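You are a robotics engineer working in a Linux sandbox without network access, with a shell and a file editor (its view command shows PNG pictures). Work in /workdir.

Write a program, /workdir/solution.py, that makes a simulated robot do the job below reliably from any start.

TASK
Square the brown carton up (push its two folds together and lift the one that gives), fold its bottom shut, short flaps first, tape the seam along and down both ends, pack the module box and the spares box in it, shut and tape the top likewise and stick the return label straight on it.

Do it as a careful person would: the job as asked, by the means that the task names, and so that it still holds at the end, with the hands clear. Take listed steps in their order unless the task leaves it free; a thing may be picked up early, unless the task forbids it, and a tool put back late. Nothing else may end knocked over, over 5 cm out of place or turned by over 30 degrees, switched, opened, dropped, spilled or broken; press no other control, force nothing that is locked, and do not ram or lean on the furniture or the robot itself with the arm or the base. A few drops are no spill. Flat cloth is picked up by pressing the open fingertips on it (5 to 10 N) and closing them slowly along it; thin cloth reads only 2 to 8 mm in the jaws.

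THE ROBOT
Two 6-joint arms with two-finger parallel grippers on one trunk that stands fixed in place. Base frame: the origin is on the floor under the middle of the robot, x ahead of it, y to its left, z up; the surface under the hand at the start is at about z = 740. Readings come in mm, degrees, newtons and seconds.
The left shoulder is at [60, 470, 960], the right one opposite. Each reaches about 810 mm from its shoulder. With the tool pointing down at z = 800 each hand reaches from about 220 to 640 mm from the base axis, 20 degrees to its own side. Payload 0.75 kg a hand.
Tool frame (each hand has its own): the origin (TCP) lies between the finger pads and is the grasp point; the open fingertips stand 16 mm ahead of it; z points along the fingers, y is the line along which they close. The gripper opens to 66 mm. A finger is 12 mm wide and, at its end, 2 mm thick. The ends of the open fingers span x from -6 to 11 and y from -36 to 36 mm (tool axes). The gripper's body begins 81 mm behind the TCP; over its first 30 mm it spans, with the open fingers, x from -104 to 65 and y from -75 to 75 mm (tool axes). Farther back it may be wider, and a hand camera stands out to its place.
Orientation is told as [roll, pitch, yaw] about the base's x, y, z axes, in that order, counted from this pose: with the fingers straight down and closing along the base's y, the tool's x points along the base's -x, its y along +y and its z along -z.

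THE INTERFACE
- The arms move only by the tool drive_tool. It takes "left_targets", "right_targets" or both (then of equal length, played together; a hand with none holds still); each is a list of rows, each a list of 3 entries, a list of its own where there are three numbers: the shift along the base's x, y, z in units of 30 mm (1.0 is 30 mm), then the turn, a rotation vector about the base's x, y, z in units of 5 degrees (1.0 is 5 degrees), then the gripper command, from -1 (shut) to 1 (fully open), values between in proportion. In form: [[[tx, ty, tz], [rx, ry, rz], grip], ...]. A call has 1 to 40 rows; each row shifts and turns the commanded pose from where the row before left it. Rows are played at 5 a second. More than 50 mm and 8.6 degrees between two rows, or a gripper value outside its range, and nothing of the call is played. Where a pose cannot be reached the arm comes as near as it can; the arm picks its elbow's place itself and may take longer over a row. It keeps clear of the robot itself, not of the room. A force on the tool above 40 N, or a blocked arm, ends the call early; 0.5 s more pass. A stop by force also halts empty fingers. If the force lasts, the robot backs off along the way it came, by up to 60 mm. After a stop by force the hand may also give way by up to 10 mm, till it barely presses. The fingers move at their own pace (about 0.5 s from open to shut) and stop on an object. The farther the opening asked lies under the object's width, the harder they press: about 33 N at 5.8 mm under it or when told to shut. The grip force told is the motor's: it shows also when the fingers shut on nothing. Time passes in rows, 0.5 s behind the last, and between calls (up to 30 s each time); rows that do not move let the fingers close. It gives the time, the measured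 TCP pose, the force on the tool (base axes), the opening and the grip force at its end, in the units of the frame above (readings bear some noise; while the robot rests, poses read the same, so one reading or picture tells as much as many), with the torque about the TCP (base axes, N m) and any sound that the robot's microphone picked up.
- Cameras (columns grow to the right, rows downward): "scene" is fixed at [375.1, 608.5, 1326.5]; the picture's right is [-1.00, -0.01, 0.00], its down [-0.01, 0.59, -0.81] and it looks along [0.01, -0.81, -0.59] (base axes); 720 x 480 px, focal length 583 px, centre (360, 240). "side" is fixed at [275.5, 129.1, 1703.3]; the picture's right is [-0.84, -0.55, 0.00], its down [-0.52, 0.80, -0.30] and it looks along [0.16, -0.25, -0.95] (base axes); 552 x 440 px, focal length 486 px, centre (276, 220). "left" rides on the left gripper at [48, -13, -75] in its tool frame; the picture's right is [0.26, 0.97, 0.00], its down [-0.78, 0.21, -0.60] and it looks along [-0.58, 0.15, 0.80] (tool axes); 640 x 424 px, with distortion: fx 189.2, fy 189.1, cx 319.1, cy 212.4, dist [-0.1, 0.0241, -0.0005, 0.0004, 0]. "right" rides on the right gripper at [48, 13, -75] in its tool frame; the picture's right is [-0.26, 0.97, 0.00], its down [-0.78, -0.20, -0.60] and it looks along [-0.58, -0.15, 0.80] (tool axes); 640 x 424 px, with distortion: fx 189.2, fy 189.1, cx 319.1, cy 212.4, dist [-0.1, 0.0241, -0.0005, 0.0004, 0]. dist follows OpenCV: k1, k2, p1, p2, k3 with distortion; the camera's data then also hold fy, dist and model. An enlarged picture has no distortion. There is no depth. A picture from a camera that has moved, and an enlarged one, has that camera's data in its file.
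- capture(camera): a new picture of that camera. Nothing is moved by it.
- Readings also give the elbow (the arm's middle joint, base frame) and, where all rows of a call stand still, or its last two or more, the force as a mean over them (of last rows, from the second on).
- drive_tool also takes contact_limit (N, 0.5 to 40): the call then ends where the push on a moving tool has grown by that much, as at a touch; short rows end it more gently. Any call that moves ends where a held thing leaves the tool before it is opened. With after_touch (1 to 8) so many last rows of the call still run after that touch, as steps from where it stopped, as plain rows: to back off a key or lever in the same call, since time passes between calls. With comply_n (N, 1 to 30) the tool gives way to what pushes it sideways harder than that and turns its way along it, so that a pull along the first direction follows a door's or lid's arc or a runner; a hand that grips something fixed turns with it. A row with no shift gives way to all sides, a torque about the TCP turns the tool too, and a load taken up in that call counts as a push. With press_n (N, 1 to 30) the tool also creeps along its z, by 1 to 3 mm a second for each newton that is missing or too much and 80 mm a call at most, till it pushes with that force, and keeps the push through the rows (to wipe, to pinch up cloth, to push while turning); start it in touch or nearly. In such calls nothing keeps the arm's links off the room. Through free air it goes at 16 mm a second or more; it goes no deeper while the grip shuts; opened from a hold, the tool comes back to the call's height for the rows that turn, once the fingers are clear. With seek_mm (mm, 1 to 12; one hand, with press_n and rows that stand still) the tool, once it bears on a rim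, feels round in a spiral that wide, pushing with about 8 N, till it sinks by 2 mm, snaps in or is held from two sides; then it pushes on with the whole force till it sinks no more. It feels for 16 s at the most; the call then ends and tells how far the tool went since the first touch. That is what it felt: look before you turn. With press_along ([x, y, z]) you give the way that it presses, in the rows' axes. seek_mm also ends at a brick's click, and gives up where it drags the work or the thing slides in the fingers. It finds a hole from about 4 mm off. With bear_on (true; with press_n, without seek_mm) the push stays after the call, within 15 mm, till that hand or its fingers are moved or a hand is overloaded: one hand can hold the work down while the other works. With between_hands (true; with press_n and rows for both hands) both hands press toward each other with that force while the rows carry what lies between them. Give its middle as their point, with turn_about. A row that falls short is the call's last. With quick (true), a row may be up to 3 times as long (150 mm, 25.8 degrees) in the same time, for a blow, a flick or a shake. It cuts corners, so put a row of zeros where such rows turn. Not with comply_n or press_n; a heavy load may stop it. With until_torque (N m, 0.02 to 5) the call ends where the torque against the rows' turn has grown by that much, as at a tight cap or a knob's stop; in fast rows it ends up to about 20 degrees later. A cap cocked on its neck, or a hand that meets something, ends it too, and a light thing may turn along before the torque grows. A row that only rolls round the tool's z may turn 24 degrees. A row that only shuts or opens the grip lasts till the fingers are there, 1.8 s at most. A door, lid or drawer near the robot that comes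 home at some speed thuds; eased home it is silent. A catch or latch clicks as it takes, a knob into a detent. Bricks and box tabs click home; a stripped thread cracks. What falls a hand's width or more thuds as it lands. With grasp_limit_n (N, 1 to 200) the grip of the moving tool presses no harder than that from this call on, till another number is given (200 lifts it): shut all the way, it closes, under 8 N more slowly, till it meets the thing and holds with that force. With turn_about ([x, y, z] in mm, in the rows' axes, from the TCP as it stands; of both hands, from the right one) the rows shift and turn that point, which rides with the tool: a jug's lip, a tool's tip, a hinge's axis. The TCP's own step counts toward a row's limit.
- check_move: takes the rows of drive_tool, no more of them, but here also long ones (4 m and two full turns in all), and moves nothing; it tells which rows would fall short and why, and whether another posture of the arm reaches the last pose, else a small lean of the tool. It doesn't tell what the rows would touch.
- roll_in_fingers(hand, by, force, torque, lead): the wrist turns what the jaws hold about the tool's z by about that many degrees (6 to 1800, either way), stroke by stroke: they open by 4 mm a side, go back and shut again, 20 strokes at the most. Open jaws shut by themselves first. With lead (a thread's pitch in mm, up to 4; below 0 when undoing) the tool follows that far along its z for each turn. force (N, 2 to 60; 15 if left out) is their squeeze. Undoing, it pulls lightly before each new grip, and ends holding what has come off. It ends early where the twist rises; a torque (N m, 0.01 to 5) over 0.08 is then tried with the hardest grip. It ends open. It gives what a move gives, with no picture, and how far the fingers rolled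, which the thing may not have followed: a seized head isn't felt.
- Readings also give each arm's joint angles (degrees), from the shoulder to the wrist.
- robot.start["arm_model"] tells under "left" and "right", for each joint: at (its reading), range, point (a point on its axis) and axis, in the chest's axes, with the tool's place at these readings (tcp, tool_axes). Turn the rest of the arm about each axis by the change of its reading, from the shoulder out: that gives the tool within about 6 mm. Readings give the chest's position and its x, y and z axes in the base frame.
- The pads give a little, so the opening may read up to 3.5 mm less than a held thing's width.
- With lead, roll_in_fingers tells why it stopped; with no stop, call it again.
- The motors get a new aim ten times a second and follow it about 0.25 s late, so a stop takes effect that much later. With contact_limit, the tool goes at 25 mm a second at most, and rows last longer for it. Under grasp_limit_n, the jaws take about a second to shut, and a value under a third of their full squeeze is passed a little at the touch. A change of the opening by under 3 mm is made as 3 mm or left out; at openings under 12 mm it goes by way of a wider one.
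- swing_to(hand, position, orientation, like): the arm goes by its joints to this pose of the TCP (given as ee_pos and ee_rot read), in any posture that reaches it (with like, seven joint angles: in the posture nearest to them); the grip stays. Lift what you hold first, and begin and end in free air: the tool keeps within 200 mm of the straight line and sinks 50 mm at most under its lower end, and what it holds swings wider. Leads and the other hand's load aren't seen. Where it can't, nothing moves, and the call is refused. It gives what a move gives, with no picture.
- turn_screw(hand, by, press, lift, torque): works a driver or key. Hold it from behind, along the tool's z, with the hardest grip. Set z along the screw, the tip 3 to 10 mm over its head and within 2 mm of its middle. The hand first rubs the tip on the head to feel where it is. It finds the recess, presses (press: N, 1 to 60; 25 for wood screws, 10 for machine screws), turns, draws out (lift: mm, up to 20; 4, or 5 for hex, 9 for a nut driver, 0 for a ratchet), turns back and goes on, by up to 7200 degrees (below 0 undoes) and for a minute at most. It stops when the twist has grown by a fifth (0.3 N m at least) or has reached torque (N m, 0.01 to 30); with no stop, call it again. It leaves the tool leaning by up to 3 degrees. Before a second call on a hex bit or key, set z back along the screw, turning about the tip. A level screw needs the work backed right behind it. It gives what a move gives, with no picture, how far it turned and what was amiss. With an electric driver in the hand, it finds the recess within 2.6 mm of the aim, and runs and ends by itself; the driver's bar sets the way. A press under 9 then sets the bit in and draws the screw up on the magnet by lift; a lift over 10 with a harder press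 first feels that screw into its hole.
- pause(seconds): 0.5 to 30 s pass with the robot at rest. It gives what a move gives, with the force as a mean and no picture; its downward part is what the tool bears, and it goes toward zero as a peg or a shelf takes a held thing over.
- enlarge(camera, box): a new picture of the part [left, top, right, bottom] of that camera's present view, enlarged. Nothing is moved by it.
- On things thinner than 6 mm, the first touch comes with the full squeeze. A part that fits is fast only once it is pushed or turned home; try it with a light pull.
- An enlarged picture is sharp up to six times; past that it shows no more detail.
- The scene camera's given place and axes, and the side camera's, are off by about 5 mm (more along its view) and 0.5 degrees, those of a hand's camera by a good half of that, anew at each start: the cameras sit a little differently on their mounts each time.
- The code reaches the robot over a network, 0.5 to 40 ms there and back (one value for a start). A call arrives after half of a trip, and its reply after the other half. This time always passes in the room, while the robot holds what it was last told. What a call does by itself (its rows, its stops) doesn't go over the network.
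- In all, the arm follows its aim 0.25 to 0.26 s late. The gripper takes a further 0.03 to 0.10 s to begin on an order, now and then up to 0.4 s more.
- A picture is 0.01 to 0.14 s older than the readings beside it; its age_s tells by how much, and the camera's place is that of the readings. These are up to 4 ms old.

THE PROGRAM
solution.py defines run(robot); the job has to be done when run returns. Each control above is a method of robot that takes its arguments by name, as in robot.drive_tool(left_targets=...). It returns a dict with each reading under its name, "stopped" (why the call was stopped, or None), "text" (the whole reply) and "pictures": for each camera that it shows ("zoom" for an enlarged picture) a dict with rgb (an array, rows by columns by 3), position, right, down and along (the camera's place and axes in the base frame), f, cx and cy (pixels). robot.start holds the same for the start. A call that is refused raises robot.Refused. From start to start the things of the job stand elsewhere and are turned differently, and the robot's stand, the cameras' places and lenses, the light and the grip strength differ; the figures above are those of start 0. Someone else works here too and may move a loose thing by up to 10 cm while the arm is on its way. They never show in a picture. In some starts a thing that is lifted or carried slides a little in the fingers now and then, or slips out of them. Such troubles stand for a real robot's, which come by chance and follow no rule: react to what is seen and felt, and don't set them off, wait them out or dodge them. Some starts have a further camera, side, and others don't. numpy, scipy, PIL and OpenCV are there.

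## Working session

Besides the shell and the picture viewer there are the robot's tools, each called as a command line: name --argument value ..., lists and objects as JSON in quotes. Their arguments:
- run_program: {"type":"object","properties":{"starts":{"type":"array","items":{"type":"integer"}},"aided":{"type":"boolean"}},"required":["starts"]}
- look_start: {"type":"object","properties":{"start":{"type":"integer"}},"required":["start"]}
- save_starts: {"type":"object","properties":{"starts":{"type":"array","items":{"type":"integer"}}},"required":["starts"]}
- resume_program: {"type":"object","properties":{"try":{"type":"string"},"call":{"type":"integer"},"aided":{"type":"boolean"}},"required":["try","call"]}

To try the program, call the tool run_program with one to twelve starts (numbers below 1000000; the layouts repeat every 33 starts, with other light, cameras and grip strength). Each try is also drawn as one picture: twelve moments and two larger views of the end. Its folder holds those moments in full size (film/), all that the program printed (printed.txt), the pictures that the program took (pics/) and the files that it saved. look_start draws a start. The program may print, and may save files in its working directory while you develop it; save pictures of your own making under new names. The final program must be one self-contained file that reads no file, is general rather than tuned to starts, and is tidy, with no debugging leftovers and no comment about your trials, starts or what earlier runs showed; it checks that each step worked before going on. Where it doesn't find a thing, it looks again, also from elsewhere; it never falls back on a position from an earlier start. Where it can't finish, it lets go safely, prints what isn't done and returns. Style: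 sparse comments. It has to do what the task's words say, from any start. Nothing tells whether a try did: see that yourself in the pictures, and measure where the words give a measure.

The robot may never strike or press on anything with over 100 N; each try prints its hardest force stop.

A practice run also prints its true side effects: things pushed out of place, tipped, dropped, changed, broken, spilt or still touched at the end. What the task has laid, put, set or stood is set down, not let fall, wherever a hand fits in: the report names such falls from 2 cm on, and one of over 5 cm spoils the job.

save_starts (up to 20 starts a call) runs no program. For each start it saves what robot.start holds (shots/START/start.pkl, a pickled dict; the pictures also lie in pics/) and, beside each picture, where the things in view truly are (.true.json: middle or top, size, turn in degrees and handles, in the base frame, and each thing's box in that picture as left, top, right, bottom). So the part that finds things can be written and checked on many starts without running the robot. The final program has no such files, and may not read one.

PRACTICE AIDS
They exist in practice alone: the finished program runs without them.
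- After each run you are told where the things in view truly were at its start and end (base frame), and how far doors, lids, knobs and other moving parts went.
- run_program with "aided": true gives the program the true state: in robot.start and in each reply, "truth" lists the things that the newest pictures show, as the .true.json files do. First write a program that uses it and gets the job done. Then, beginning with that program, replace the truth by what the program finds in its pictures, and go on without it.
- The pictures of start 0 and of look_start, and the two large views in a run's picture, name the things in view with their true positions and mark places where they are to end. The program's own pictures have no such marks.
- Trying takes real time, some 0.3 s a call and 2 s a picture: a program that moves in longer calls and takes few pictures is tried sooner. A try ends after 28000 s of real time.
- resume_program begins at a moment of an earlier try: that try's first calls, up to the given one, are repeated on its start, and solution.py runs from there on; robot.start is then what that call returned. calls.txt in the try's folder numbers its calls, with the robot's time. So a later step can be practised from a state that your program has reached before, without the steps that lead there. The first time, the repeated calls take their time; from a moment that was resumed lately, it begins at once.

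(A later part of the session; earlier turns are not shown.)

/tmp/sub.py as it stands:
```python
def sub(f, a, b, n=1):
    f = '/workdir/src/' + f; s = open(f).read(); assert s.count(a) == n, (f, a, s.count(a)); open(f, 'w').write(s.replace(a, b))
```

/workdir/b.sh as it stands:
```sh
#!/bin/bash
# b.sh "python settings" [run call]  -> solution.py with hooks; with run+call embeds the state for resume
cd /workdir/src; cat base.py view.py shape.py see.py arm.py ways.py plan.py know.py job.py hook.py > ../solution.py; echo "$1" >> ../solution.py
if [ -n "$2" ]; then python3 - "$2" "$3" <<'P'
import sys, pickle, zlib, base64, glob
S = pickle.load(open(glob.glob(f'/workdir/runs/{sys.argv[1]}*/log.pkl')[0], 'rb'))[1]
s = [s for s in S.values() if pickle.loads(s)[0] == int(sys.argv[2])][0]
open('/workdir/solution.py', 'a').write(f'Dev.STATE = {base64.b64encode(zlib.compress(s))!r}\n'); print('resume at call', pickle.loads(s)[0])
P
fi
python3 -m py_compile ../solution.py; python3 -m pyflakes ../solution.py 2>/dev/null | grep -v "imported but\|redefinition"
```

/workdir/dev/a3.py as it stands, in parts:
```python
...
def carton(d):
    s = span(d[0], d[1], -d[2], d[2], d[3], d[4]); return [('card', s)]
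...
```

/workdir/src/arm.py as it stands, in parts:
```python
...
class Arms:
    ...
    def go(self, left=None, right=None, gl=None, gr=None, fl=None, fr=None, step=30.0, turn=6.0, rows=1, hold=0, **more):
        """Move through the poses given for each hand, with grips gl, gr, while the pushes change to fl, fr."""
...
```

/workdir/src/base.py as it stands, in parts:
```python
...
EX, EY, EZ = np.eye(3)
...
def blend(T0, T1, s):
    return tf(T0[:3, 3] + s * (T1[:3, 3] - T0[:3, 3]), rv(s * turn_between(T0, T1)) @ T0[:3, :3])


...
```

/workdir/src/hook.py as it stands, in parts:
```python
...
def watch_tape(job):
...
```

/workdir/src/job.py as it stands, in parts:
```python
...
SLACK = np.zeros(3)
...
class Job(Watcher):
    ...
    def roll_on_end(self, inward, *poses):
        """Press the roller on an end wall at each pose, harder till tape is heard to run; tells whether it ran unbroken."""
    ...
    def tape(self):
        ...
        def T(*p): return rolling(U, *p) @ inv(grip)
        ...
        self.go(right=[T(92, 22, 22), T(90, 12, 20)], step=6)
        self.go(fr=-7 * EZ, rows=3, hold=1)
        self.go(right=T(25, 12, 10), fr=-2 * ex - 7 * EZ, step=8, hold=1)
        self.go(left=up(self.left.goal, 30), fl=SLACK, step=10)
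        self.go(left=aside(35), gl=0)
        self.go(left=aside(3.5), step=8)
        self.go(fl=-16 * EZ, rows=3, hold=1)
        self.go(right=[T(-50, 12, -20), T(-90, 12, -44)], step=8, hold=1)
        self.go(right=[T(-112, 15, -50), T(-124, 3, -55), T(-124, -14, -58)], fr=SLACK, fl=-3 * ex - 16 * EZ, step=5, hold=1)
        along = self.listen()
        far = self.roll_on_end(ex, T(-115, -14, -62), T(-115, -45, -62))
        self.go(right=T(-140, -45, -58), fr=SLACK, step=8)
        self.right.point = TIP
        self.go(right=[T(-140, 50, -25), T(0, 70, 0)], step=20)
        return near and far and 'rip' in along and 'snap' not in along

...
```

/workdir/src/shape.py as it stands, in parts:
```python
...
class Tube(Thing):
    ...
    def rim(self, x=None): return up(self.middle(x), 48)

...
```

```bash
cd /workdir; cat src/hook.py; cat S L /tmp/t.py /tmp/end.py
```

```text
# ======== development hooks
import pickle, time, traceback, base64, zlib, copy, io
np.set_printoptions(suppress=True, linewidth=200)
class Dev:
    n = 0; log = []; now = {}; out = None; states = {}; STATE = None; override = (); last = 99; pics = 0; tries = 3; first = 0; instead = None; watch = (); shots = []; quiet = False
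def say(*a):
    if Dev.out is None: Dev.out = open('log.txt', 'w')
    t = ' '.join(map(str, a)).replace('. ', ' ').replace('.]', ']').replace('[ ', '[')
    while '  ' in t: t = t.replace('  ', ' ')
    print(f'[{Dev.n}]', t.replace('[ ', '['), file=Dev.out, flush=True)
_call = Arms.call
def call(self, name, **k):
    Dev.n += 1
    r = _call(self, name, **k)
    Dev.reply = r
    if name == 'capture': Dev.shots.append((Dev.n, k['camera']))
    if name == 'capture': Dev.now.update({t['name']: t for t in r.get('truth', [])})
    if name in ('drive_tool', 'swing_to'):
        Dev.now = {}
        hs = [h for h in HANDS if h + '_targets' in k or k.get('hand') == h]
        extra = [f'{a}: {b}'[:150] for a, b in r.items() if not any(w in a for w in ('_ee_', 'contact_force', 'moment', 'gripper_width', 'grip_force', 'joint', 'elbow', 'chest', 'text', 'clock', 'truth', 'pictures', 'mean force', 'so far', 'stopped in')) and b is not None]
        if 'out of reach' in r['text']: extra.append(r['text'][r['text'].index('out of reach'):][:160].replace('\n', ' '))
        fr = [f for f in traceback.extract_stack() if f.name not in ('call', 'go', 'move', 'enter', 'travel', 'hop', 'settle', 'approach', 'stand_by', 'find', 'feel')][-1]
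        say(f'{fr.name[:6]}:{fr.lineno}', 'hop' if name == 'swing_to' else '', ' | '.join(f"{h[0]} {tip(self.arm[h].pose()).round()} e{self.arm[h].miss().round()} {norm(turn_between(self.arm[h].goal, self.arm[h].pose())):.0f}d F{A(r[h + '_contact_force']).round()} w{r[h + '_gripper_width']}" for h in hs), *extra)
        if fr.name in Dev.watch and not Dev.now:
            Dev.n += 1; Dev.shots.append((Dev.n, 'scene')); t = true_carton({t['name']: t for t in _call(self, 'capture', camera='scene')['truth']})
            if t: say('   true', t[0][:3, 3].round(), f'yaw{yaw_of(t[0]):.0f} rise{np.degrees(np.arcsin(t[0][2, 0])):.0f} a{t[1]:.0f}', *(f'{k}{v[1]:.0f}' for k, v in t[2].items() if abs(v[1]) > 3))
    return r
Arms.call = call
_look = Arms.look
def look(self, h):
    v = _look(self, h); v.n = Dev.n; return v
Arms.look = look
NAMES = {'brown carton': 'fw', **{f'brown carton {n} wall': n[0] + 'w' for n in ('left', 'right', 'back')},
         **{f'brown carton {n} {e} flap': n[0] + e[0] for n in ('left', 'right', 'back', 'front') for e in ('top', 'bottom')}}
def true_carton(now):
    t = {NAMES[n]: v for n, v in now.items() if n in NAMES}
    if len(t) < 3: return None
    a = ([t[n]['now'] for n in ('lw', 'rw') if n in t] + [180 - t[n]['now'] for n in ('bw',) if n in t] + [90])[0]
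    c = [A([-100, 0, 3.5]), A([100, 0, 3.5])]; c += [c[1] + 140 * A([cd(a), 0, sd(a)]), c[0] + 140 * A([cd(a), 0, sd(a)])]
    M, hinge = {}, {}
    for i, n in enumerate('frbl'):
        p, q = c[i], c[(i + 1) % 4]; u = unit(q - p); m = np.cross(u, EY); H = 44 if i % 2 else 48
        W = tf((p + q) / 2 - 1.75 * m - (c[0] + c[2]) / 2, np.column_stack([u, EY, m])); M[n + 'w'] = W[:3, 3]
        for e, s in (('b', -1), ('t', 1)):
            hinge[n + e] = at(W, [0, s * H, 0])
            if n + e in t: M[n + e] = at(W @ tf([0, s * H, 0], rx(s * t[n + e]['now'])), [0, s * 36, 0])
    P, Q = A([M[n] for n in t]), A([t[n]['centre'] for n in t], float)
    R = Rotation.align_vectors(Q - Q.mean(0), P - P.mean(0))[0].as_matrix(); B = tf(Q.mean(0) - R @ P.mean(0), R)
    return B, a, {n: (at(B, p), t[n]['now'] if n in t else np.nan) for n, p in hinge.items()}
def true_x(thing, now):
    if thing.name == 'carton':
        r = true_carton(now)
        if r is None: return None, ''
        B, a, flaps = r; state = getattr(thing, 'state', 'flat')
        if state in ('flat', 'lying'):
            C = B @ tf([-70 * cd(a), 0, -3.5 - 70 * sd(a)]); x = A([*C[:2, 3], yaw_of(C), a, 0, 0, 0, 0])
            return x[:len(thing.x)], f'z{C[2, 3]:.0f} a{a:.0f} up{B[2, 2]:.2f}'
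        x = A([*B[:2, 3], thing.x[2] + wrap(yaw_of(B) - thing.x[2], 180), a if B[2, 1] < 0 else 180 - a, 0, 0, 0, 0]); U = place(x, B[2, 3] + 46)
        for i, p in enumerate(([0, -72, 0], [102, 0, 0], [0, 72, 0], [-102, 0, 0])): x[4 + i] = min(flaps.values(), key=lambda f: norm(f[0] - at(U, p)))[1]
        return x, f'z{B[2, 3]:.0f} up{B[2, 1]:.3f}'
    g = now.get({'tape gun': 'blue tape gun', 'label feeder': 'return label', 'label': 'return label'}.get(thing.name, thing.name))
    if g is None: return None, ''
    return A([*g['centre'][:2], thing.x[2] + wrap(g['yaw'] - thing.x[2], thing.period)]), f"z{g['centre'][2]:.0f} t{g['tilt']}"
def light(views):
    out = []
    for v in views:
        w = copy.copy(v); w.rgb = w.sorted = None; w.camera = copy.deepcopy(v.camera); out.append(w)
    return out
_locate = Watcher.locate
def locate(self, thing, views, within=130):
    e = dict(n=Dev.n, thing=copy.deepcopy(thing), others=copy.deepcopy(self.things(thing)), views=light(views), now=dict(Dev.now))
    ok = _locate(self, thing, views, within); x, note = true_x(thing, Dev.now); e.update(true=x, got=thing.x.copy()); Dev.log.append(e)
    if ok or not Dev.quiet: say('SEE', thing.name, getattr(thing, 'state', ''), thing.x.round(), f'm{thing.match:.2f} s{thing.score:.0f}', '' if ok else 'LOST', *(('err', (thing.x - x).round(), note) if x is not None else ()))
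    if x is not None and (getattr(thing, 'state', thing.name) in Dev.override): thing.x = np.where(np.isnan(x), thing.x, x); return True
    return ok
Watcher.locate = locate
_likeliest = Watcher.likeliest
def likeliest(self, views, variants, within=130):
    if len(variants) == 1: return _likeliest(self, views, variants, within)
    global say
    keep, said = say, []
    say = lambda *a: said.append(a)
    try: t = _likeliest(self, views, variants, within)
    finally: say = keep
    say(*said[variants.index(t) if t else 0], 'of', [int(v.score) for v in variants]); return t
Watcher.likeliest = likeliest
_in_hand = Watcher.in_hand
def in_hand(self, h, thing, grip, *cameras):
    G = _in_hand(self, h, thing, grip, *cameras); D = G @ inv(grip); g = Dev.now.get({'tape gun': 'blue tape gun'}.get(thing.name, thing.name)); T = self.arm[h].pose() @ G
    note = ''
    if g and 'gun' in thing.name: note = f"err centre {((at(T, [0, 0, 29]) - g['centre']) @ T[:3, :3]).round()} handle {((at(T, [-93, -16, 29]) - g['handles'][0]) @ T[:3, :3]).round()}"
    elif thing.name == 'label':
        g = Dev.now.get('return label'); note = g and f"err {(T[:3, 3] - g['centre']).round()} yaw {wrap(yaw_of(T) - g['yaw'], 180):.0f} tilt {np.degrees(np.arccos(T[2, 2])):.0f} vs {g['tilt']}"
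    elif g: note = f"err {(at(T, [0, 0, thing.size[2] / 2]) - g['centre']).round()} yaw {wrap(yaw_of(T) - g['yaw'], 180):.0f} tilt {g['tilt']}"
    say('HELD', thing.name, f'm{thing.match:.2f}', D[:3, 3].round(1), vr(D[:3, :3]).round(1), note); return G
Watcher.in_hand = in_hand
class Loader(pickle.Unpickler):
    def find_class(self, module, name): return globals()[name] if name in ('Arm', 'Camera', 'Thing', 'Tube', 'View', 'Held') else super().find_class(module, name)
class Saver(pickle.Pickler):
    def reducer_override(self, o):
        if type(o).__name__ in ('Arm', 'Camera', 'Thing', 'Tube', 'View', 'Held'):
            import types
            return types.SimpleNamespace, (), {**{k: v for k, v in o.__dict__.items() if k != 'reply'}, 'cls': type(o).__name__}
        return NotImplemented
def freeze(o):
    f = io.BytesIO(); Saver(f).dump(o); return f.getvalue()
def thaw(data):
    import types
    memo = {}
    def fix(o):
        if isinstance(o, types.SimpleNamespace):
            if id(o) not in memo:
                n = memo[id(o)] = object.__new__(globals()[o.cls]); n.__dict__.update({k: fix(v) for k, v in o.__dict__.items() if k != 'cls'})
            return memo[id(o)]
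        if isinstance(o, dict): return {k: fix(v) for k, v in o.items()}
        return type(o)(map(fix, o)) if isinstance(o, (list, tuple)) else o
    keep = pickle.loads(data); return fix(keep)
def keep(job): Dev.states[Dev.n] = freeze((Dev.n, Dev.i, {k: v for k, v in job.__dict__.items() if k not in ('robot', 'reply')}))
def marked(name):
    f = getattr(Job, name)
    def g(self, *a, **k):
        if Dev.n not in Dev.states: keep(self)
        say('MARK', name); return f(self, *a, **k)
    setattr(Job, name, g)
for _name in ('touch_folds', 'fold_short_flaps', 'tape', 'let_go'): marked(_name)
def run(robot):
    job = Job(robot)
    if Dev.STATE:
        Dev.n, Dev.first, d = thaw(zlib.decompress(base64.b64decode(Dev.STATE))); job.__dict__.update(d)
        for arm in job.arm.values(): arm.reply = robot.start
    try:
        for i, (what, step) in list(enumerate(job.steps()))[Dev.first:Dev.last + 1]:
            Dev.i = i; keep(job); say('STEP', i, what)
            if i == Dev.first and Dev.instead: step = lambda: Dev.instead(job)
            for job.attempt in range(Dev.tries):
                try:
                    if job.attempt: job.let_go()
                    if job.attempt and i: job.review()
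                    step(); break
                except Trouble as why:
                    where = ' '.join(f'{f.name}:{f.lineno}' for f in traceback.extract_tb(why.__traceback__)[1:])
                    print(f'[{Dev.n}] {i} {str(why)[:110]}'); say('TROUBLE', str(why)[:100], where); job.looks()
            else:
                with suppress(Trouble): job.let_go()
                print('Not done', i); return
    except Exception: say('CRASH', traceback.format_exc()); raise
    finally: open('log.pkl', 'wb').write(freeze((Dev.log, Dev.states, Dev.shots)))
def only_tape(job):
    job.tape(); job.carton = Tube(job.carton.state, job.carton.x, 90, [90] * 4, taped=True); job.find(job.carton)
def watch_tape(job):
    seen = {}
    ih = job.in_hand
    def in_hand(*a): seen['g'] = g = ih(*a); return g
    job.in_hand = in_hand; go = job.go; U = job.carton.rim()
    def g(*a, **k):
        go(*a, **k)
        if 'g' not in seen or traceback.extract_stack()[-2].name != 'tape': return
        now = {}
        for c in ('scene', 'left', 'right'): Dev.n += 1; Dev.shots.append((Dev.n, c)); now.update({t['name']: t for t in _call(job, 'capture', camera=c)['truth']})
        t, c = now.get('blue tape gun'), true_carton(now); T = job.right.pose() @ seen['g']
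        if t and c:
            p, q = at(inv(U), t['centre']), at(inv(U), t['handles'][0]); p0, q0 = at(inv(U) @ T, [0, 0, 29]), at(inv(U) @ T, [-93, -16, 29])
            ang = lambda d: np.degrees(np.arctan2(d[2], d[0])); da = wrap(ang(q - p) - ang(q0 - p0)); r0 = at(inv(U) @ T, ROLLER + [0, 0, 29]); r = p + ry(-da) @ (r0 - p0); C = at(inv(U), c[0][:3, 3])
            say('    roller believed', r0.round(), 'true', (r - C * [1, 1, 0]).round(), f'dlean {da:.1f} carton', C.round(), f'yaw {wrap(yaw_of(c[0]) - yaw_of(U), 180):.0f}')
    job.go = g
    say('WHOLE', job.tape()); job.go = go
    job.go(left=up(job.left.goal, 15), fl=SLACK, step=5); job.go(left=back(up(job.left.goal, 15), 70)); job.put_back(); job.review()
def try_wall(job):
    self = job; U = self.carton.rim(); ex = U[:3, 0]
    grip = self.in_hand('right', self.gun, inv(gun_grip()))
    def T(*p): return rolling(U, *p) @ inv(grip)
    self.enter(right=[T(*p) for p in TAPE_PASS])
    for f, lean, yaw, z0 in Dev.cases:
        try:
            def W(*p): return U @ tf([116, 0, 0], rz(yaw)) @ tf([-116, 0, 0]) @ inv(U) @ T(*p)
            self.go(right=T(150, 0, 25), hold=1)
            grip = self.in_hand('right', self.gun, grip, 'left', 'scene'); self.right.point = at(grip, ROLLER + [0, 0, 29])
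            self.go(right=W(132, z0, lean)); self.settle('right'); self.go(right=W(115, z0, lean), step=5); h = [self.listen()]
            self.go(fr=-f * ex, fl=0.7 * f * ex - 14 * EZ, rows=4, hold=1); h.append(self.listen())
            for z in (-26, -15, -4): self.go(right=W(115, z, lean), step=6); h.append(self.listen())
            self.go(right=W(114, 22, lean - 5), fr=SLACK, fl=-14 * EZ, step=4); h.append(self.listen())
            self.go(right=T(170, 30, 25), step=15); h.append(self.listen())
            say('CASE', f, lean, yaw, z0, h)
        except Trouble as why: say('CASE', f, lean, yaw, why)
_ends = Job.ends_taped
def ends_taped(self):
    r = _ends(self); say('ENDS', r); return r
Job.ends_taped = ends_taped
def rest_of_seal(job):
    def once(): del job.fold_long_flaps, job.take_gun
    if not job.attempt: job.fold_long_flaps, job.take_gun = (lambda: None), once
    job.seal()
#!/bin/bash
# S n : steps and troubles of the last n runs
cd /workdir; date; for r in $(ls -t runs | head -$1); do echo "== $r $(grep STEP runs/$r/log.txt | sed 's/\[\([0-9]*\)\] STEP \([0-9]*\).*/\2@\1/' | tr '\n' ' ')"; grep "TROUB\|CRASH\|HELD label\|SEE label \[" runs/$r/log.txt | sed 's/(the readings are from//' | cut -c1-190; done
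#!/bin/bash
# L run from [to]
awk -v a=${2:-0} -v b=${3:-9999} '{n=substr($1,2)+0; if (n>=a && n<=b) print}' runs/$1*/log.txt | grep -v "tour:" | sed -e 's/ 0d / /g; s/-0\b/0/g; s/ w0.0//g; s/w66.0/o/g; s/w65.[0-9]/o/g; s/(the readings are.*//' | cut -c1-${W:-200}
import glob,re,sys
for f in sorted(sum((glob.glob(f'runs/{r}_*/log.txt') for r in sys.argv[1:]),[])):
    L=open(f).read().split('\n'); 
    for i,l in enumerate(L):
        if 'MARK tape' in l:
            seg=[]
            for m in L[i+1:i+45]:
                if 'put_ba' in m or 'MARK' in m: break
                seg.append(m)
            H=[re.search(r'm(\S+) \[(.*?)\] \[(.*?)\](.*)',m) for m in seg if 'HELD' in m]
            k=[j for j,m in enumerate(seg) if 'HELD' in m][-1] if H else 0
            mv=[m for m in seg[k+1:] if ' tape:' in m]
            snd=''.join('S' if 'snap' in m else 'r' if 'rip' in m else '.' for m in mv)
            print(f.split('/')[1][:12].ljust(12), l.split()[0].ljust(5), ' '.join(h[3].split()[1].rjust(5) for h in H), snd.rjust(24), H[-1][4][4:] if H else '')
import sys, glob
exec(open('/workdir/dev/st.py').read())
ims = []
for r in sys.argv[1:]:
    fs = sorted(glob.glob(rundir(r) + '/pics/*.png'), key=lambda f: int(f.split('/')[-1].split('_')[0]))[-3:]
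    d = {f.split('_')[-1][:-4]: rgb(f) for f in fs}
    row = [d['left'][20:330, 140:500], d['right'][20:330, 140:500]]
    for i in row: cv2.putText(np.ascontiguousarray(i), r, (5, 20), 0, 0.6, (255, 255, 0), 2)
    ims += row
sheet(ims, 4)
```

```bash
cd /workdir; cat >> src/hook.py <<'E'
def try_far(job):
    roll = job.roll_on_end
    def tape(inward, *poses):
        if inward @ job.carton.rim()[:3, 0] > 0: return roll(inward, *poses) if False else far(inward, *poses)
        return roll(inward, *poses)
    def far(inward, a, b):
        def tape():
            for s in (0, 0.3, 0.55, 0.78, 1):
                job.go(right=blend(a, b, s), fr=8 * inward, fl=-0.7 * 8 * inward - 16 * EZ, rows=2 if s else 3, step=6, hold=1)
        tape(); return True
    job.roll_on_end = tape
    watch_tape(job)
E
./b.sh "Dev.tries = 1; Dev.last=8; Dev.instead=try_far" 133_start77 583; ls runs | tail -5
```

```text
resume at call 583
133_start72
133_start77
134_start77
135_start77
136_start77
```

resume_program --try "runs/133_start77" --call 583 --aided true

```text
start 77: the program ran to its end; ended at 1120 s after 98 calls; force stops 0; side effects: none; picture: runs/137_start77/film.png
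truly, at the start (base frame, mm): brown carton middle [365.0, -53.0, 742.0], turned -112.0 degrees; module box middle [317.0, 171.0, 755.0], turned -43.0 degrees; brown carton inside top [326.0, -37.0, 813.0], turned -112.0 degrees; spares box middle [332.0, 355.0, 756.0], turned -7.0 degrees; return label middle [472.0, 250.0, 815.0], turned -82.0 degrees; brown carton left wall middle [376.0, -25.0, 748.0], turned to 2.0 degrees (shut 90.0, open 0.0); brown carton back wall middle [313.0, -182.0, 751.0], turned to 178.0 degrees (shut 90.0, open 0.0); brown carton left bottom flap middle [302.0, 5.0, 748.0], turned to 0.0 degrees (shut 90.0, open 0.0); brown carton front bottom flap middle [287.0, -21.0, 742.0], turned to 0.0 degrees (shut 90.0, open 0.0); brown carton left top flap middle [451.0, -55.0, 748.0], turned to 0.0 degrees (shut 90.0, open 0.0); brown carton front top flap middle [443.0, -84.0, 742.0], turned to 0.0 degrees (shut 90.0, open 0.0); brown carton back bottom flap middle [235.0, -151.0, 751.0], turned to 0.0 degrees (shut 90.0, open 0.0); label feeder middle [505.0, 255.0, 777.0], turned -82.0 degrees; guide pin middle [390.0, 460.0, 753.0], turned -87.0 degrees; brown carton back top flap middle [391.0, -214.0, 751.0], turned to 0.0 degrees (shut 90.0, open 0.0); guide pin middle [450.0, 460.0, 753.0], turned -95.0 degrees
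truly, at the end (base frame, mm): brown carton middle [424.0, -122.0, 790.0], turned -46.0 degrees; return label middle [472.0, 250.0, 815.0], turned -82.0 degrees; brown carton left top flap middle [325.0, -124.0, 834.0], turned to 90.0 degrees (shut 90.0, open 0.0); brown carton back top flap middle [344.0, -195.0, 838.0], turned to 90.3 degrees (shut 90.0, open 0.0); brown carton front top flap middle [399.0, -147.0, 838.0], turned to 90.3 degrees (shut 90.0, open 0.0); brown carton left wall middle [300.0, -98.0, 790.0], turned to 91.7 degrees (shut 90.0, open 0.0); brown carton back wall middle [319.0, -220.0, 790.0], turned to 88.3 degrees (shut 90.0, open 0.0); brown carton right top flap middle [419.0, -217.0, 834.0], turned to 90.0 degrees (shut 90.0, open 0.0); brown carton right wall middle [443.0, -244.0, 790.0], turned to 91.7 degrees (shut 90.0, open 0.0); blue tape gun middle [527.0, -426.0, 769.0], turned -6.0 degrees; label feeder middle [505.0, 255.0, 777.0], turned -82.0 degrees; leaflet middle [720.0, -6.0, 873.0], turned -98.0 degrees
truly, parts that move: brown carton left wall turns from 90 (shut) to 0 (open) degrees: 2 at the start, 2 to 91.7 on the way, 91.7 at the end; brown carton back wall turns from 90 (shut) to 0 (open) degrees: 178 at the start, 88.3 to 178 on the way, 88.3 at the end; brown carton left bottom flap turns from 90 (shut) to 0 (open) degrees: 0 at the start, 0 to 0 on the way, 0 at the end; brown carton front bottom flap turns from 90 (shut) to 0 (open) degrees: 0 at the start, 0 to 90 on the way, 90 at the end; brown carton left top flap turns from 90 (shut) to 0 (open) degrees: 0 at the start, 0 to 90 on the way, 90 at the end; brown carton front top flap turns from 90 (shut) to 0 (open) degrees: 0 at the start, 0 to 90.3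 on the way, 90.3 at the end; brown carton back bottom flap turns from 90 (shut) to 0 (open) degrees: 0 at the start, 0 to 0 on the way, 0 at the end; brown carton back top flap turns from 90 (shut) to 0 (open) degrees: 0 at the start, 0 to 90.3 on the way, 90.3 at the end
```

```bash
cd /workdir; W=190 ./L 137_start77 583 690 | grep -v "SEE" | head -70; grep -n "def rolling" -A12 src/ways.py; grep -n "ROLLER\|TAPE_PASS" src/*.py | head
```

```text
[583] STEP 8 shutting and taping its top
[583] MARK tape
[584] HELD tape gun m0.73 [1.4 0 2.4] [0.6 -11 0.2] err centre [-4 -1 -1] handle [-3 0 0]
[585] g:2268 r [513 -489 946] e[-38 -136 -38] 49d F[-10 1 -6] w21.8
[586] g:2268 r [554 -356 984] e[3 -3 0] 1d F[1 1 -2] w21.8
[589] HELD tape gun m0.76 [0 0.4 -1.1] [0.3 0.1 0.1] err centre [2 -1 5] handle [2 -1 5]
[590] g:2268 r [555 -362 926] e[0 -5 0] 1d F[-11 2 -3] w21.8
[593]  roller believed [135 -2 -36] true [135 -1 -35] dlean 0.3 carton [2 4 -49] yaw 0
[594] g:2268 r [555 -357 926] e[0 0 0] F[-12 0 -3] w21.8
[595] g:2268 r [543 -347 920] e[0 -3 -6] 1d F[16 -3 -7] w21.8
[598]  roller believed [116 -1 -41] true [116 0 -40] dlean 0.0 carton [2 4 -49] yaw 0
[599] g:2268 l [338 -130 847] e[7 4 2] 1d F[0 0 21] o | r [540 -341 921] e[-6 6 0] 2d F[-7 -4 -3] w23.0 heard: rip
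[600] g:2268 l [338 -130 847] e[7 4 2] 1d F[0 0 22] o | r [540 -341 950] e[-6 6 -4] 2d F[6 -5 -11] w23.0 heard: rip
[601] g:2268 l [338 -130 847] e[7 4 2] 1d F[3 3 19] o | r [534 -336 989] e[-1 -1 -7] 1d F[11 -1 -7] w22.1
[604]  roller believed [112 -2 17] true [118 -1 11] dlean 3.1 carton [1 4 -49] yaw 0
[605] g:2268 r [505 -300 1004] e[3 -1 0] 1d F[13 0 -1] w21.8
[608]  roller believed [91 3 13] true [89 4 11] dlean 0.0 carton [1 4 -49] yaw 0
[609] g:2268 r [504 -302 1002] e[2 -2 -2] 1d F[12 1 3] w21.8 heard: rip
[612]  roller believed [93 0 10] true [89 2 11] dlean -1.5 carton [1 4 -49] yaw 0
[613] g:2268 r [434 -229 1015] e[-4 3 -2] 1d F[9 2 3] w21.8 heard: rip, rip, rip
[616]  roller believed [18 -3 11] true [13 -2 12] dlean -1.7 carton [1 3 -49] yaw 0
[617] g:2268 l [330 -133 871] e[-1 2 -3] 1d F[1 1 -7] o
[620]  roller believed [17 -3 11] true [13 -2 11] dlean -1.7 carton [1 3 -49] yaw 0
[621] g:2268 l [364 -86 875] e[3 1 1] 1d F[-9 11 1] w33.0
[624]  roller believed [17 -4 11] true [13 -2 11] dlean -1.7 carton [1 3 -49] yaw 0
[625] g:2268 l [363 -88 848] e[3 -1 5] F[1 0 6] w33.0
[628]  roller believed [17 -4 11] true [11 -3 11] dlean -2.1 carton [1 3 -49] yaw 0
[629] g:2268 l [363 -87 847] e[3 0 4] 2d F[2 -4 21] w32.6
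[632]  roller believed [17 -4 11] true [12 -3 11] dlean -1.7 carton [1 4 -49] yaw 0
[633] g:2268 r [244 -25 993] e[-6 5 -8] 3d F[0 -11 0] w22.7 heard: rip, rip, rip, rip
[636]  roller believed [-99 -2 4] true [-83 -2 12] dlean 5.3 carton [1 4 -49] yaw 0
[637] g:2268 l [363 -87 847] e[2 0 4] 2d F[4 -7 22] w32.3 | r [203 20 946] e[-1 1 -1] 1d F[1 -13 -4] w22.1
[640]  roller believed [-125 -1 -14] true [-125 0 -20] dlean -1.6 carton [1 4 -49] yaw 0
[641] g:2268 l [363 -86 847] e[2 1 4] 2d F[4 -4 21] w32.3 | r [210 14 940] e[6 -4 2] 2d F[-3 -8 -2] w23.4 heard: rip
[644]  roller believed [-106 -1 -8] true [-115 -2 -25] dlean -6.3 carton [1 5 -49] yaw 1
[645] g:2268 l [363 -86 847] e[2 1 4] 2d F[4 -6 21] w32.3 | r [209 14 932] e[4 -4 4] 2d F[-5 6 1] w23.4
[648]  roller believed [-106 -2 -16] true [-116 -3 -33] dlean -6.4 carton [1 6 -49] yaw 1
[649] g:2268 l [363 -86 847] e[2 1 4] 2d F[3 -5 21] w32.3 | r [208 13 924] e[3 -5 3] 2d F[-4 3 1] w23.4 heard: rip
[652]  roller believed [-106 -3 -24] true [-116 -4 -41] dlean -6.4 carton [1 6 -49] yaw 1
[653] g:2268 l [363 -86 847] e[2 1 4] 2d F[3 -5 21] w32.3 | r [208 13 917] e[3 -5 4] 2d F[-5 7 1] w23.4
[656]  roller believed [-106 -3 -30] true [-116 -3 -48] dlean -6.4 carton [1 6 -49] yaw 1
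[657] g:2268 l [363 -86 847] e[2 1 4] 2d F[3 -5 21] w32.3 | r [208 13 910] e[3 -5 4] 2d F[-5 4 2] w23.4 heard: snap, rip
[660]  roller believed [-106 -3 -37] true [-115 -3 -54] dlean -6.4 carton [1 6 -49] yaw 1
[661] g:2268 r [192 33 916] e[-1 2 0] 1d F[0 -6 -5] w23.0
[664]  roller believed [-140 1 -43] true [-150 0 -59] dlean -6.2 carton [1 6 -49] yaw 1
[665] g:2268 r [404 -189 1085] e[4 3 2] F[-7 -5 -10] w22.1 heard: snap
[668]  roller believed [1 5 71] true [-8 4 70] dlean -3.1 carton [1 6 -49] yaw 1
[668] WHOLE True
[669] watch_:2279 l [362 -85 852] e[1 2 -6] 1d F[1 -2 -7] w33.0
[670] watch_:2279 l [368 -39 920] e[1 -1 -2] 1d F[11 -12 -4] w33.0
[671] put_ba:1531 l [402 331 992] e[2 1 2] F[8 -3 0] w33.0 | r [496 -445 849] e[7 -9 38] 11d F[1 2 -1] w22.1
[672] put_ba:1531 l [402 331 992] e[2 1 2] F[7 -3 -1] w33.0 | r [484 -439 811] e[-5 -3 0] 1d F[2 0 0] w22.1
[673] set_do:1519 r [485 -440 774] e[-3 -5 2] 1d F[-8 -1 2] w22.1
[674] set_do:1521 r [484 -440 756] e[-3 -5 1] 1d F[-7 -1 14] w21.8
[675] set_do:1524 r [484 -441 756] e[-3 -5 2] 1d F[2 0 1] w49.9
[676] set_do:1527 r [481 -441 811] e[-7 -5 -3] 2d F[6 2 -7] w49.9
[677] review:1441 l [313 -63 990] e[-1 0 1] F[-4 11 -3] w33.0 | r [364 -352 953] e[86 -90 -36] 38d F[1 -1 -7] w49.9
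[678] review:1441 l [314 -64 991] e[-1 -1 1] F[-5 9 -1] w33.0 | r [280 -263 991] e[2 -1 2] F[2 1 -4] w49.9
207:def rolling(U, x, z, lean):
208-    """The gun's pose with its roller at x, z in the plane of the seam."""
209-    R = rz(180) @ ry(-lean) @ np.column_stack([-EZ, -EX, EY])
210-    return U @ tf([x, 0, z], R) @ tf(-ROLLER - [0, 0, 29])
211-
212-
213-def on_label(P, y, z, hold, tilt=68): return P @ tool([0, y, z], 90 + hold[0], tilt, hold[1])
214-def over_label(Q, y, z): return Q @ tool([0, y, z], -90, 25)
215-def label_place(U): return U @ tf([0, -33, 1.75], rz(-90))
216-
217-
218-def label_grip(hold):
219-    """The label's pose in the tool's frame; it droops from the fingertips."""
src/hook.py:166:            ang = lambda d: np.degrees(np.arctan2(d[2], d[0])); da = wrap(ang(q - p) - ang(q0 - p0)); r0 = at(inv(U) @ T, ROLLER + [0, 0, 29]); r = p + ry(-da) @ (r0 - p0); C = at(inv(U), c[0][:3, 3])
src/hook.py:175:    self.enter(right=[T(*p) for p in TAPE_PASS])
src/hook.py:180:            grip = self.in_hand('right', self.gun, grip, 'left', 'scene'); self.right.point = at(grip, ROLLER + [0, 0, 29])
src/job.py:378:        self.enter(right=[T(*p) for p in TAPE_PASS])
src/job.py:382:        ex, self.right.point = U[:3, 0], at(grip, ROLLER + [0, 0, 29])
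src/shape.py:69:ROLLER, ROLL, HANDLE = A([141.5, -51, 0]), A([35, 9, 0]), A([-89.5, -17.5, 0])
src/shape.py:78:                  ('other', drum(ROLLER, 12.5, 5, 53, 8)), ('other', strip), ('other', plate)],
src/ways.py:188:TAPE_PASS = (150, 0, 25), (116, -45, 35), (116, 14, 30), (0, 14, 0), (-112, 14, -45), (-116, -55, -62), (-140, -60, -30), (-140, 50, -25)
src/ways.py:210:    return U @ tf([x, 0, z], R) @ tf(-ROLLER - [0, 0, 29])
```

```bash
cd /workdir/src; PYTHONPATH=/tmp python3 - <<'E'
from sub import sub
sub('job.py', "T(-124, 3, -55), T(-124, -14, -58)]", "T(-124, 3, -55), T(-124, -11, -58)]")
sub('job.py', "far = self.roll_on_end(ex, T(-115, -14, -62), T(-115, -45, -62))", "far = self.roll_on_end(ex, T(-115, -11, -62), T(-115, -38, -62))")
sub('job.py', "self.go(right=T(-140, -45, -58), fr=SLACK, step=8)", "self.go(right=T(-140, -38, -58), fr=SLACK, step=8)")
E
cd ..; ./b.sh "Dev.tries = 1; Dev.last=8; Dev.instead=rest_of_seal" 133_start77 583; cat src/know.py
```

```text
resume at call 583

# ---------------------------------------------------------------- keeping track of things

SURVEY = [(((400, 220), 400, -10, 10, 0), ((380, -200), 400, 20, 10, 0)),
          (((400, 120), 400, -40, 25, 80), ((400, -170), 400, 80, 30, 50)),
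          (((420, 100), 400, -10, 30, -70), ((400, -170), 380, 100, 35, -70)),
          (((400, -80), 400, -90, 30, -90), ((460, -480), 360, 0, 8, 0)),
          (((400, -120), 400, -80, 35, 0), ((450, -450), 380, -10, 25, 90)),
          (((400, -80), 380, -100, 40, 110), ((400, -300), 400, 100, 30, 150)),
          (((350, 20), 330, -50, 5, 90), ((400, -350), 380, 60, 35, 0))]


class Watcher(Arms):
    def __init__(self, robot):
        super().__init__(robot)
        self.carton, self.gun, self.feeder = flat_carton(), tape_gun(), label_feeder()
        self.boxes = [box('module box', 'pink', (160, 52, 30)), box('spares box', 'green', (95, 50, 32))]
        self.away, self.attempt = [], 0

    def things(self, *without):
        gone = [t.name for t in (*without, *self.away)]
        return [t for t in (self.carton, *self.boxes, self.gun, self.feeder) if t.name not in gone]

    def room(self, *without): return Room(self.unknown, self.things(*without))
    def looks(self): return [self.look(camera) for camera in (*HANDS, 'scene')]

    def tour(self, floor=None, higher=0):
        views = []
        for i, pair in enumerate(SURVEY):
            self.enter(floor, **{h: [eye([*p, BENCH + higher], *r)] for h, (p, *r) in zip(HANDS, pair)})
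            views += self.looks() if i in (1, 3) else [self.look(h) for h in HANDS]
        return views

    def survey(self):
        """Find all things, and from them what is amiss in the arms and cameras."""
        cameras, things = [self.left.camera, self.right.camera, self.scene], self.things()
        for higher in (0, 50):
            views = self.tour(920, higher)
            for camera in cameras:
                camera.balance([v.rgb for v in views if v.camera is camera])
            align(views, things[:4])
            for thing in things:
                thing.x, thing.match = spot(views, thing)
            if min(t.match for t in things) > 0.35:
                fit(views, things, cameras)
                if min(t.match for t in things) > 0.5:
                    break
        else:
            raise Trouble(f'the {min(things, key=lambda t: t.match).name} is not to be seen')
        for arm in self.arm.values():
            arm.calibrate()
        self.front, self.unknown = heights(views, things)
        self.station = plan_station(self.room(self.carton, *self.boxes), self.front)

    def locate(self, thing, views, within=130):
        """Fit the thing to these views, from its last place and else from where it is spotted; tells if it was seen."""
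        old, results = thing.x, []
        for afresh in (False, True):
            if afresh:
                x, share = spot(views, thing, old, within)
                if share < 0.35:
                    break
                thing.x = np.r_[x[:2], old[2] + wrap(x[2] - old[2], thing.period), old[3:]]
            fit(views, [thing], others=self.things(thing))
            results.append((thing.support * thing.match, thing.match, thing.x))
            if thing.match > 0.8:
                break
        thing.score, thing.match, x = max(results, key=lambda r: r[0])
        thing.x = x if thing.match > 0.5 else old
        return thing.match > 0.5

    def likeliest(self, views, variants, within=130):
        """The variant of a thing that fits best, if any does; the first is the one expected."""
        found = [t for t in variants if self.locate(t, views, within)]
        return max(found, key=lambda t: t.score * (1.1 if t is variants[0] else 1), default=None)

    def lookout(self, h, thing, avoid=None):
        return easiest(h, lookouts(h, thing.faces(thing.x).mean((0, 1))), 12 + 3 * self.attempt, self.room(), avoid)

    def stand_by(self, h, thing, way=()):
        """Bring that hand where it sees the thing and leaves the other one free to go its way."""
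        busy = self.arm[other(h)]
        self.enter(**{h: self.lookout(h, thing, swept(busy.side, way or [busy.goal], busy.outline))})

    def find(self, thing, *variants):
        """Look for a thing from both sides, and else everywhere; returns the variant of it that fits best."""
        h = HANDS[int(thing.x[1] > 0)]
        first = self.lookout(h, thing)
        self.enter(**{h: first, other(h): self.lookout(other(h), thing, swept(h, first))})
        for within in (250, 999):
            found = self.likeliest(self.looks() if within < 999 else self.tour(higher=70), [thing, *variants], within)
            if found:
                return found
        raise Trouble(f'the {thing.name} is not to be seen')

    def review(self):
        """See which state the carton is in."""
        seen = self.find(self.carton, *variants(self.carton))
        self.carton = flat_carton(seen.x[:3]) if seen.state == 'lying' and seen.x[3] < 7 else seen

    def confirm(self, thing):
        """A last look before the hand touches the thing."""
        old = thing.x
        if self.locate(thing, self.looks()) and norm(thing.x[:3] - old[:3]) > 10:
            raise Trouble(f'the {thing.name} has moved')
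        thing.x = old

    def approach(self, thing, plan, idle=None):
        """Go to the start of the ways that plan() gives, and from there plan again with a new look at the thing."""
        ways = plan()
        for i in range(4):
            x, taken = thing.x, dict(ways)
            if idle:
                busy = self.arm[other(idle)]
                taken[idle] = self.lookout(idle, thing, swept(busy.side, ways[busy.side], busy.outline))
            self.enter(**taken)
            if not self.locate(thing, self.looks()):
                self.find(thing)
            elif norm(thing.x[:3] - x[:3]) < 2 * i:
                thing.x = x
                return ways
            ways = plan()
            if all(norm(way[0][:3, 3] - self.arm[h].goal[:3, 3]) < 25 and norm(turn_between(way[0], self.arm[h].goal)) < 14
                   for h, way in ways.items()):
                self.enter(0, **ways)
                return ways
        raise Trouble(f'the {thing.name} does not stay in one place')

    def in_hand(self, h, thing, grip, *cameras):
        """The thing's pose in the tool's frame, from the expected one."""
        views = [self.look(camera) for camera in (h, *cameras)]
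        guesses = [Held(thing, views[0].hand(), grip, pitch) for pitch in (0, -9, 9)]
        for held in guesses:
            fit(views, [held], others=self.things())
        held = max(guesses, key=lambda t: t.support * t.match * (1.1 if t is guesses[0] else 1))
        thing.match = held.match
        return inv(held.hand) @ held.pose() if held.match > 0.5 else grip
```

resume_program --try "runs/133_start77" --call 583 --aided true

```text
start 77: the program ran to its end; ended at 1127 s after 42 calls; force stops 0; side effects: none; picture: runs/138_start77/film.png
truly, at the start (base frame, mm): brown carton middle [365.0, -53.0, 742.0], turned -112.0 degrees; module box middle [317.0, 171.0, 755.0], turned -43.0 degrees; brown carton inside top [326.0, -37.0, 813.0], turned -112.0 degrees; spares box middle [332.0, 355.0, 756.0], turned -7.0 degrees; return label middle [472.0, 250.0, 815.0], turned -82.0 degrees; brown carton left wall middle [376.0, -25.0, 748.0], turned to 2.0 degrees (shut 90.0, open 0.0); brown carton back wall middle [313.0, -182.0, 751.0], turned to 178.0 degrees (shut 90.0, open 0.0); brown carton left bottom flap middle [302.0, 5.0, 748.0], turned to 0.0 degrees (shut 90.0, open 0.0); brown carton front bottom flap middle [287.0, -21.0, 742.0], turned to 0.0 degrees (shut 90.0, open 0.0); brown carton left top flap middle [451.0, -55.0, 748.0], turned to 0.0 degrees (shut 90.0, open 0.0); brown carton front top flap middle [443.0, -84.0, 742.0], turned to 0.0 degrees (shut 90.0, open 0.0); brown carton back bottom flap middle [235.0, -151.0, 751.0], turned to 0.0 degrees (shut 90.0, open 0.0); label feeder middle [505.0, 255.0, 777.0], turned -82.0 degrees; guide pin middle [390.0, 460.0, 753.0], turned -87.0 degrees; brown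 carton back top flap middle [391.0, -214.0, 751.0], turned to 0.0 degrees (shut 90.0, open 0.0); guide pin middle [450.0, 460.0, 753.0], turned -95.0 degrees
truly, at the end (base frame, mm): brown carton middle [425.0, -122.0, 790.0], turned -45.0 degrees; return label middle [472.0, 250.0, 815.0], turned -82.0 degrees; brown carton left top flap middle [325.0, -125.0, 834.0], turned to 90.0 degrees (shut 90.0, open 0.0); brown carton front top flap middle [400.0, -147.0, 838.0], turned to 90.3 degrees (shut 90.0, open 0.0); brown carton back top flap middle [346.0, -195.0, 838.0], turned to 90.3 degrees (shut 90.0, open 0.0); brown carton left wall middle [301.0, -99.0, 790.0], turned to 91.7 degrees (shut 90.0, open 0.0); brown carton right top flap middle [420.0, -217.0, 834.0], turned to 90.0 degrees (shut 90.0, open 0.0); brown carton right wall middle [444.0, -243.0, 790.0], turned to 91.7 degrees (shut 90.0, open 0.0); blue tape gun middle [526.0, -426.0, 769.0], turned -6.0 degrees; brown carton back wall middle [320.0, -220.0, 790.0], turned to 88.3 degrees (shut 90.0, open 0.0); label feeder middle [505.0, 255.0, 777.0], turned -82.0 degrees; leaflet middle [720.0, -6.0, 873.0], turned -98.0 degrees
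truly, parts that move: brown carton left wall turns from 90 (shut) to 0 (open) degrees: 2 at the start, 2 to 91.7 on the way, 91.7 at the end; brown carton back wall turns from 90 (shut) to 0 (open) degrees: 178 at the start, 88.3 to 178 on the way, 88.3 at the end; brown carton left bottom flap turns from 90 (shut) to 0 (open) degrees: 0 at the start, 0 to 0 on the way, 0 at the end; brown carton front bottom flap turns from 90 (shut) to 0 (open) degrees: 0 at the start, 0 to 90 on the way, 90 at the end; brown carton left top flap turns from 90 (shut) to 0 (open) degrees: 0 at the start, 0 to 90 on the way, 90 at the end; brown carton front top flap turns from 90 (shut) to 0 (open) degrees: 0 at the start, 0 to 90.3 on the way, 90.3 at the end; brown carton back bottom flap turns from 90 (shut) to 0 (open) degrees: 0 at the start, 0 to 0 on the way, 0 at the end; brown carton back top flap turns from 90 (shut) to 0 (open) degrees: 0 at the start, 0 to 90.3 on the way, 90.3 at the end
```

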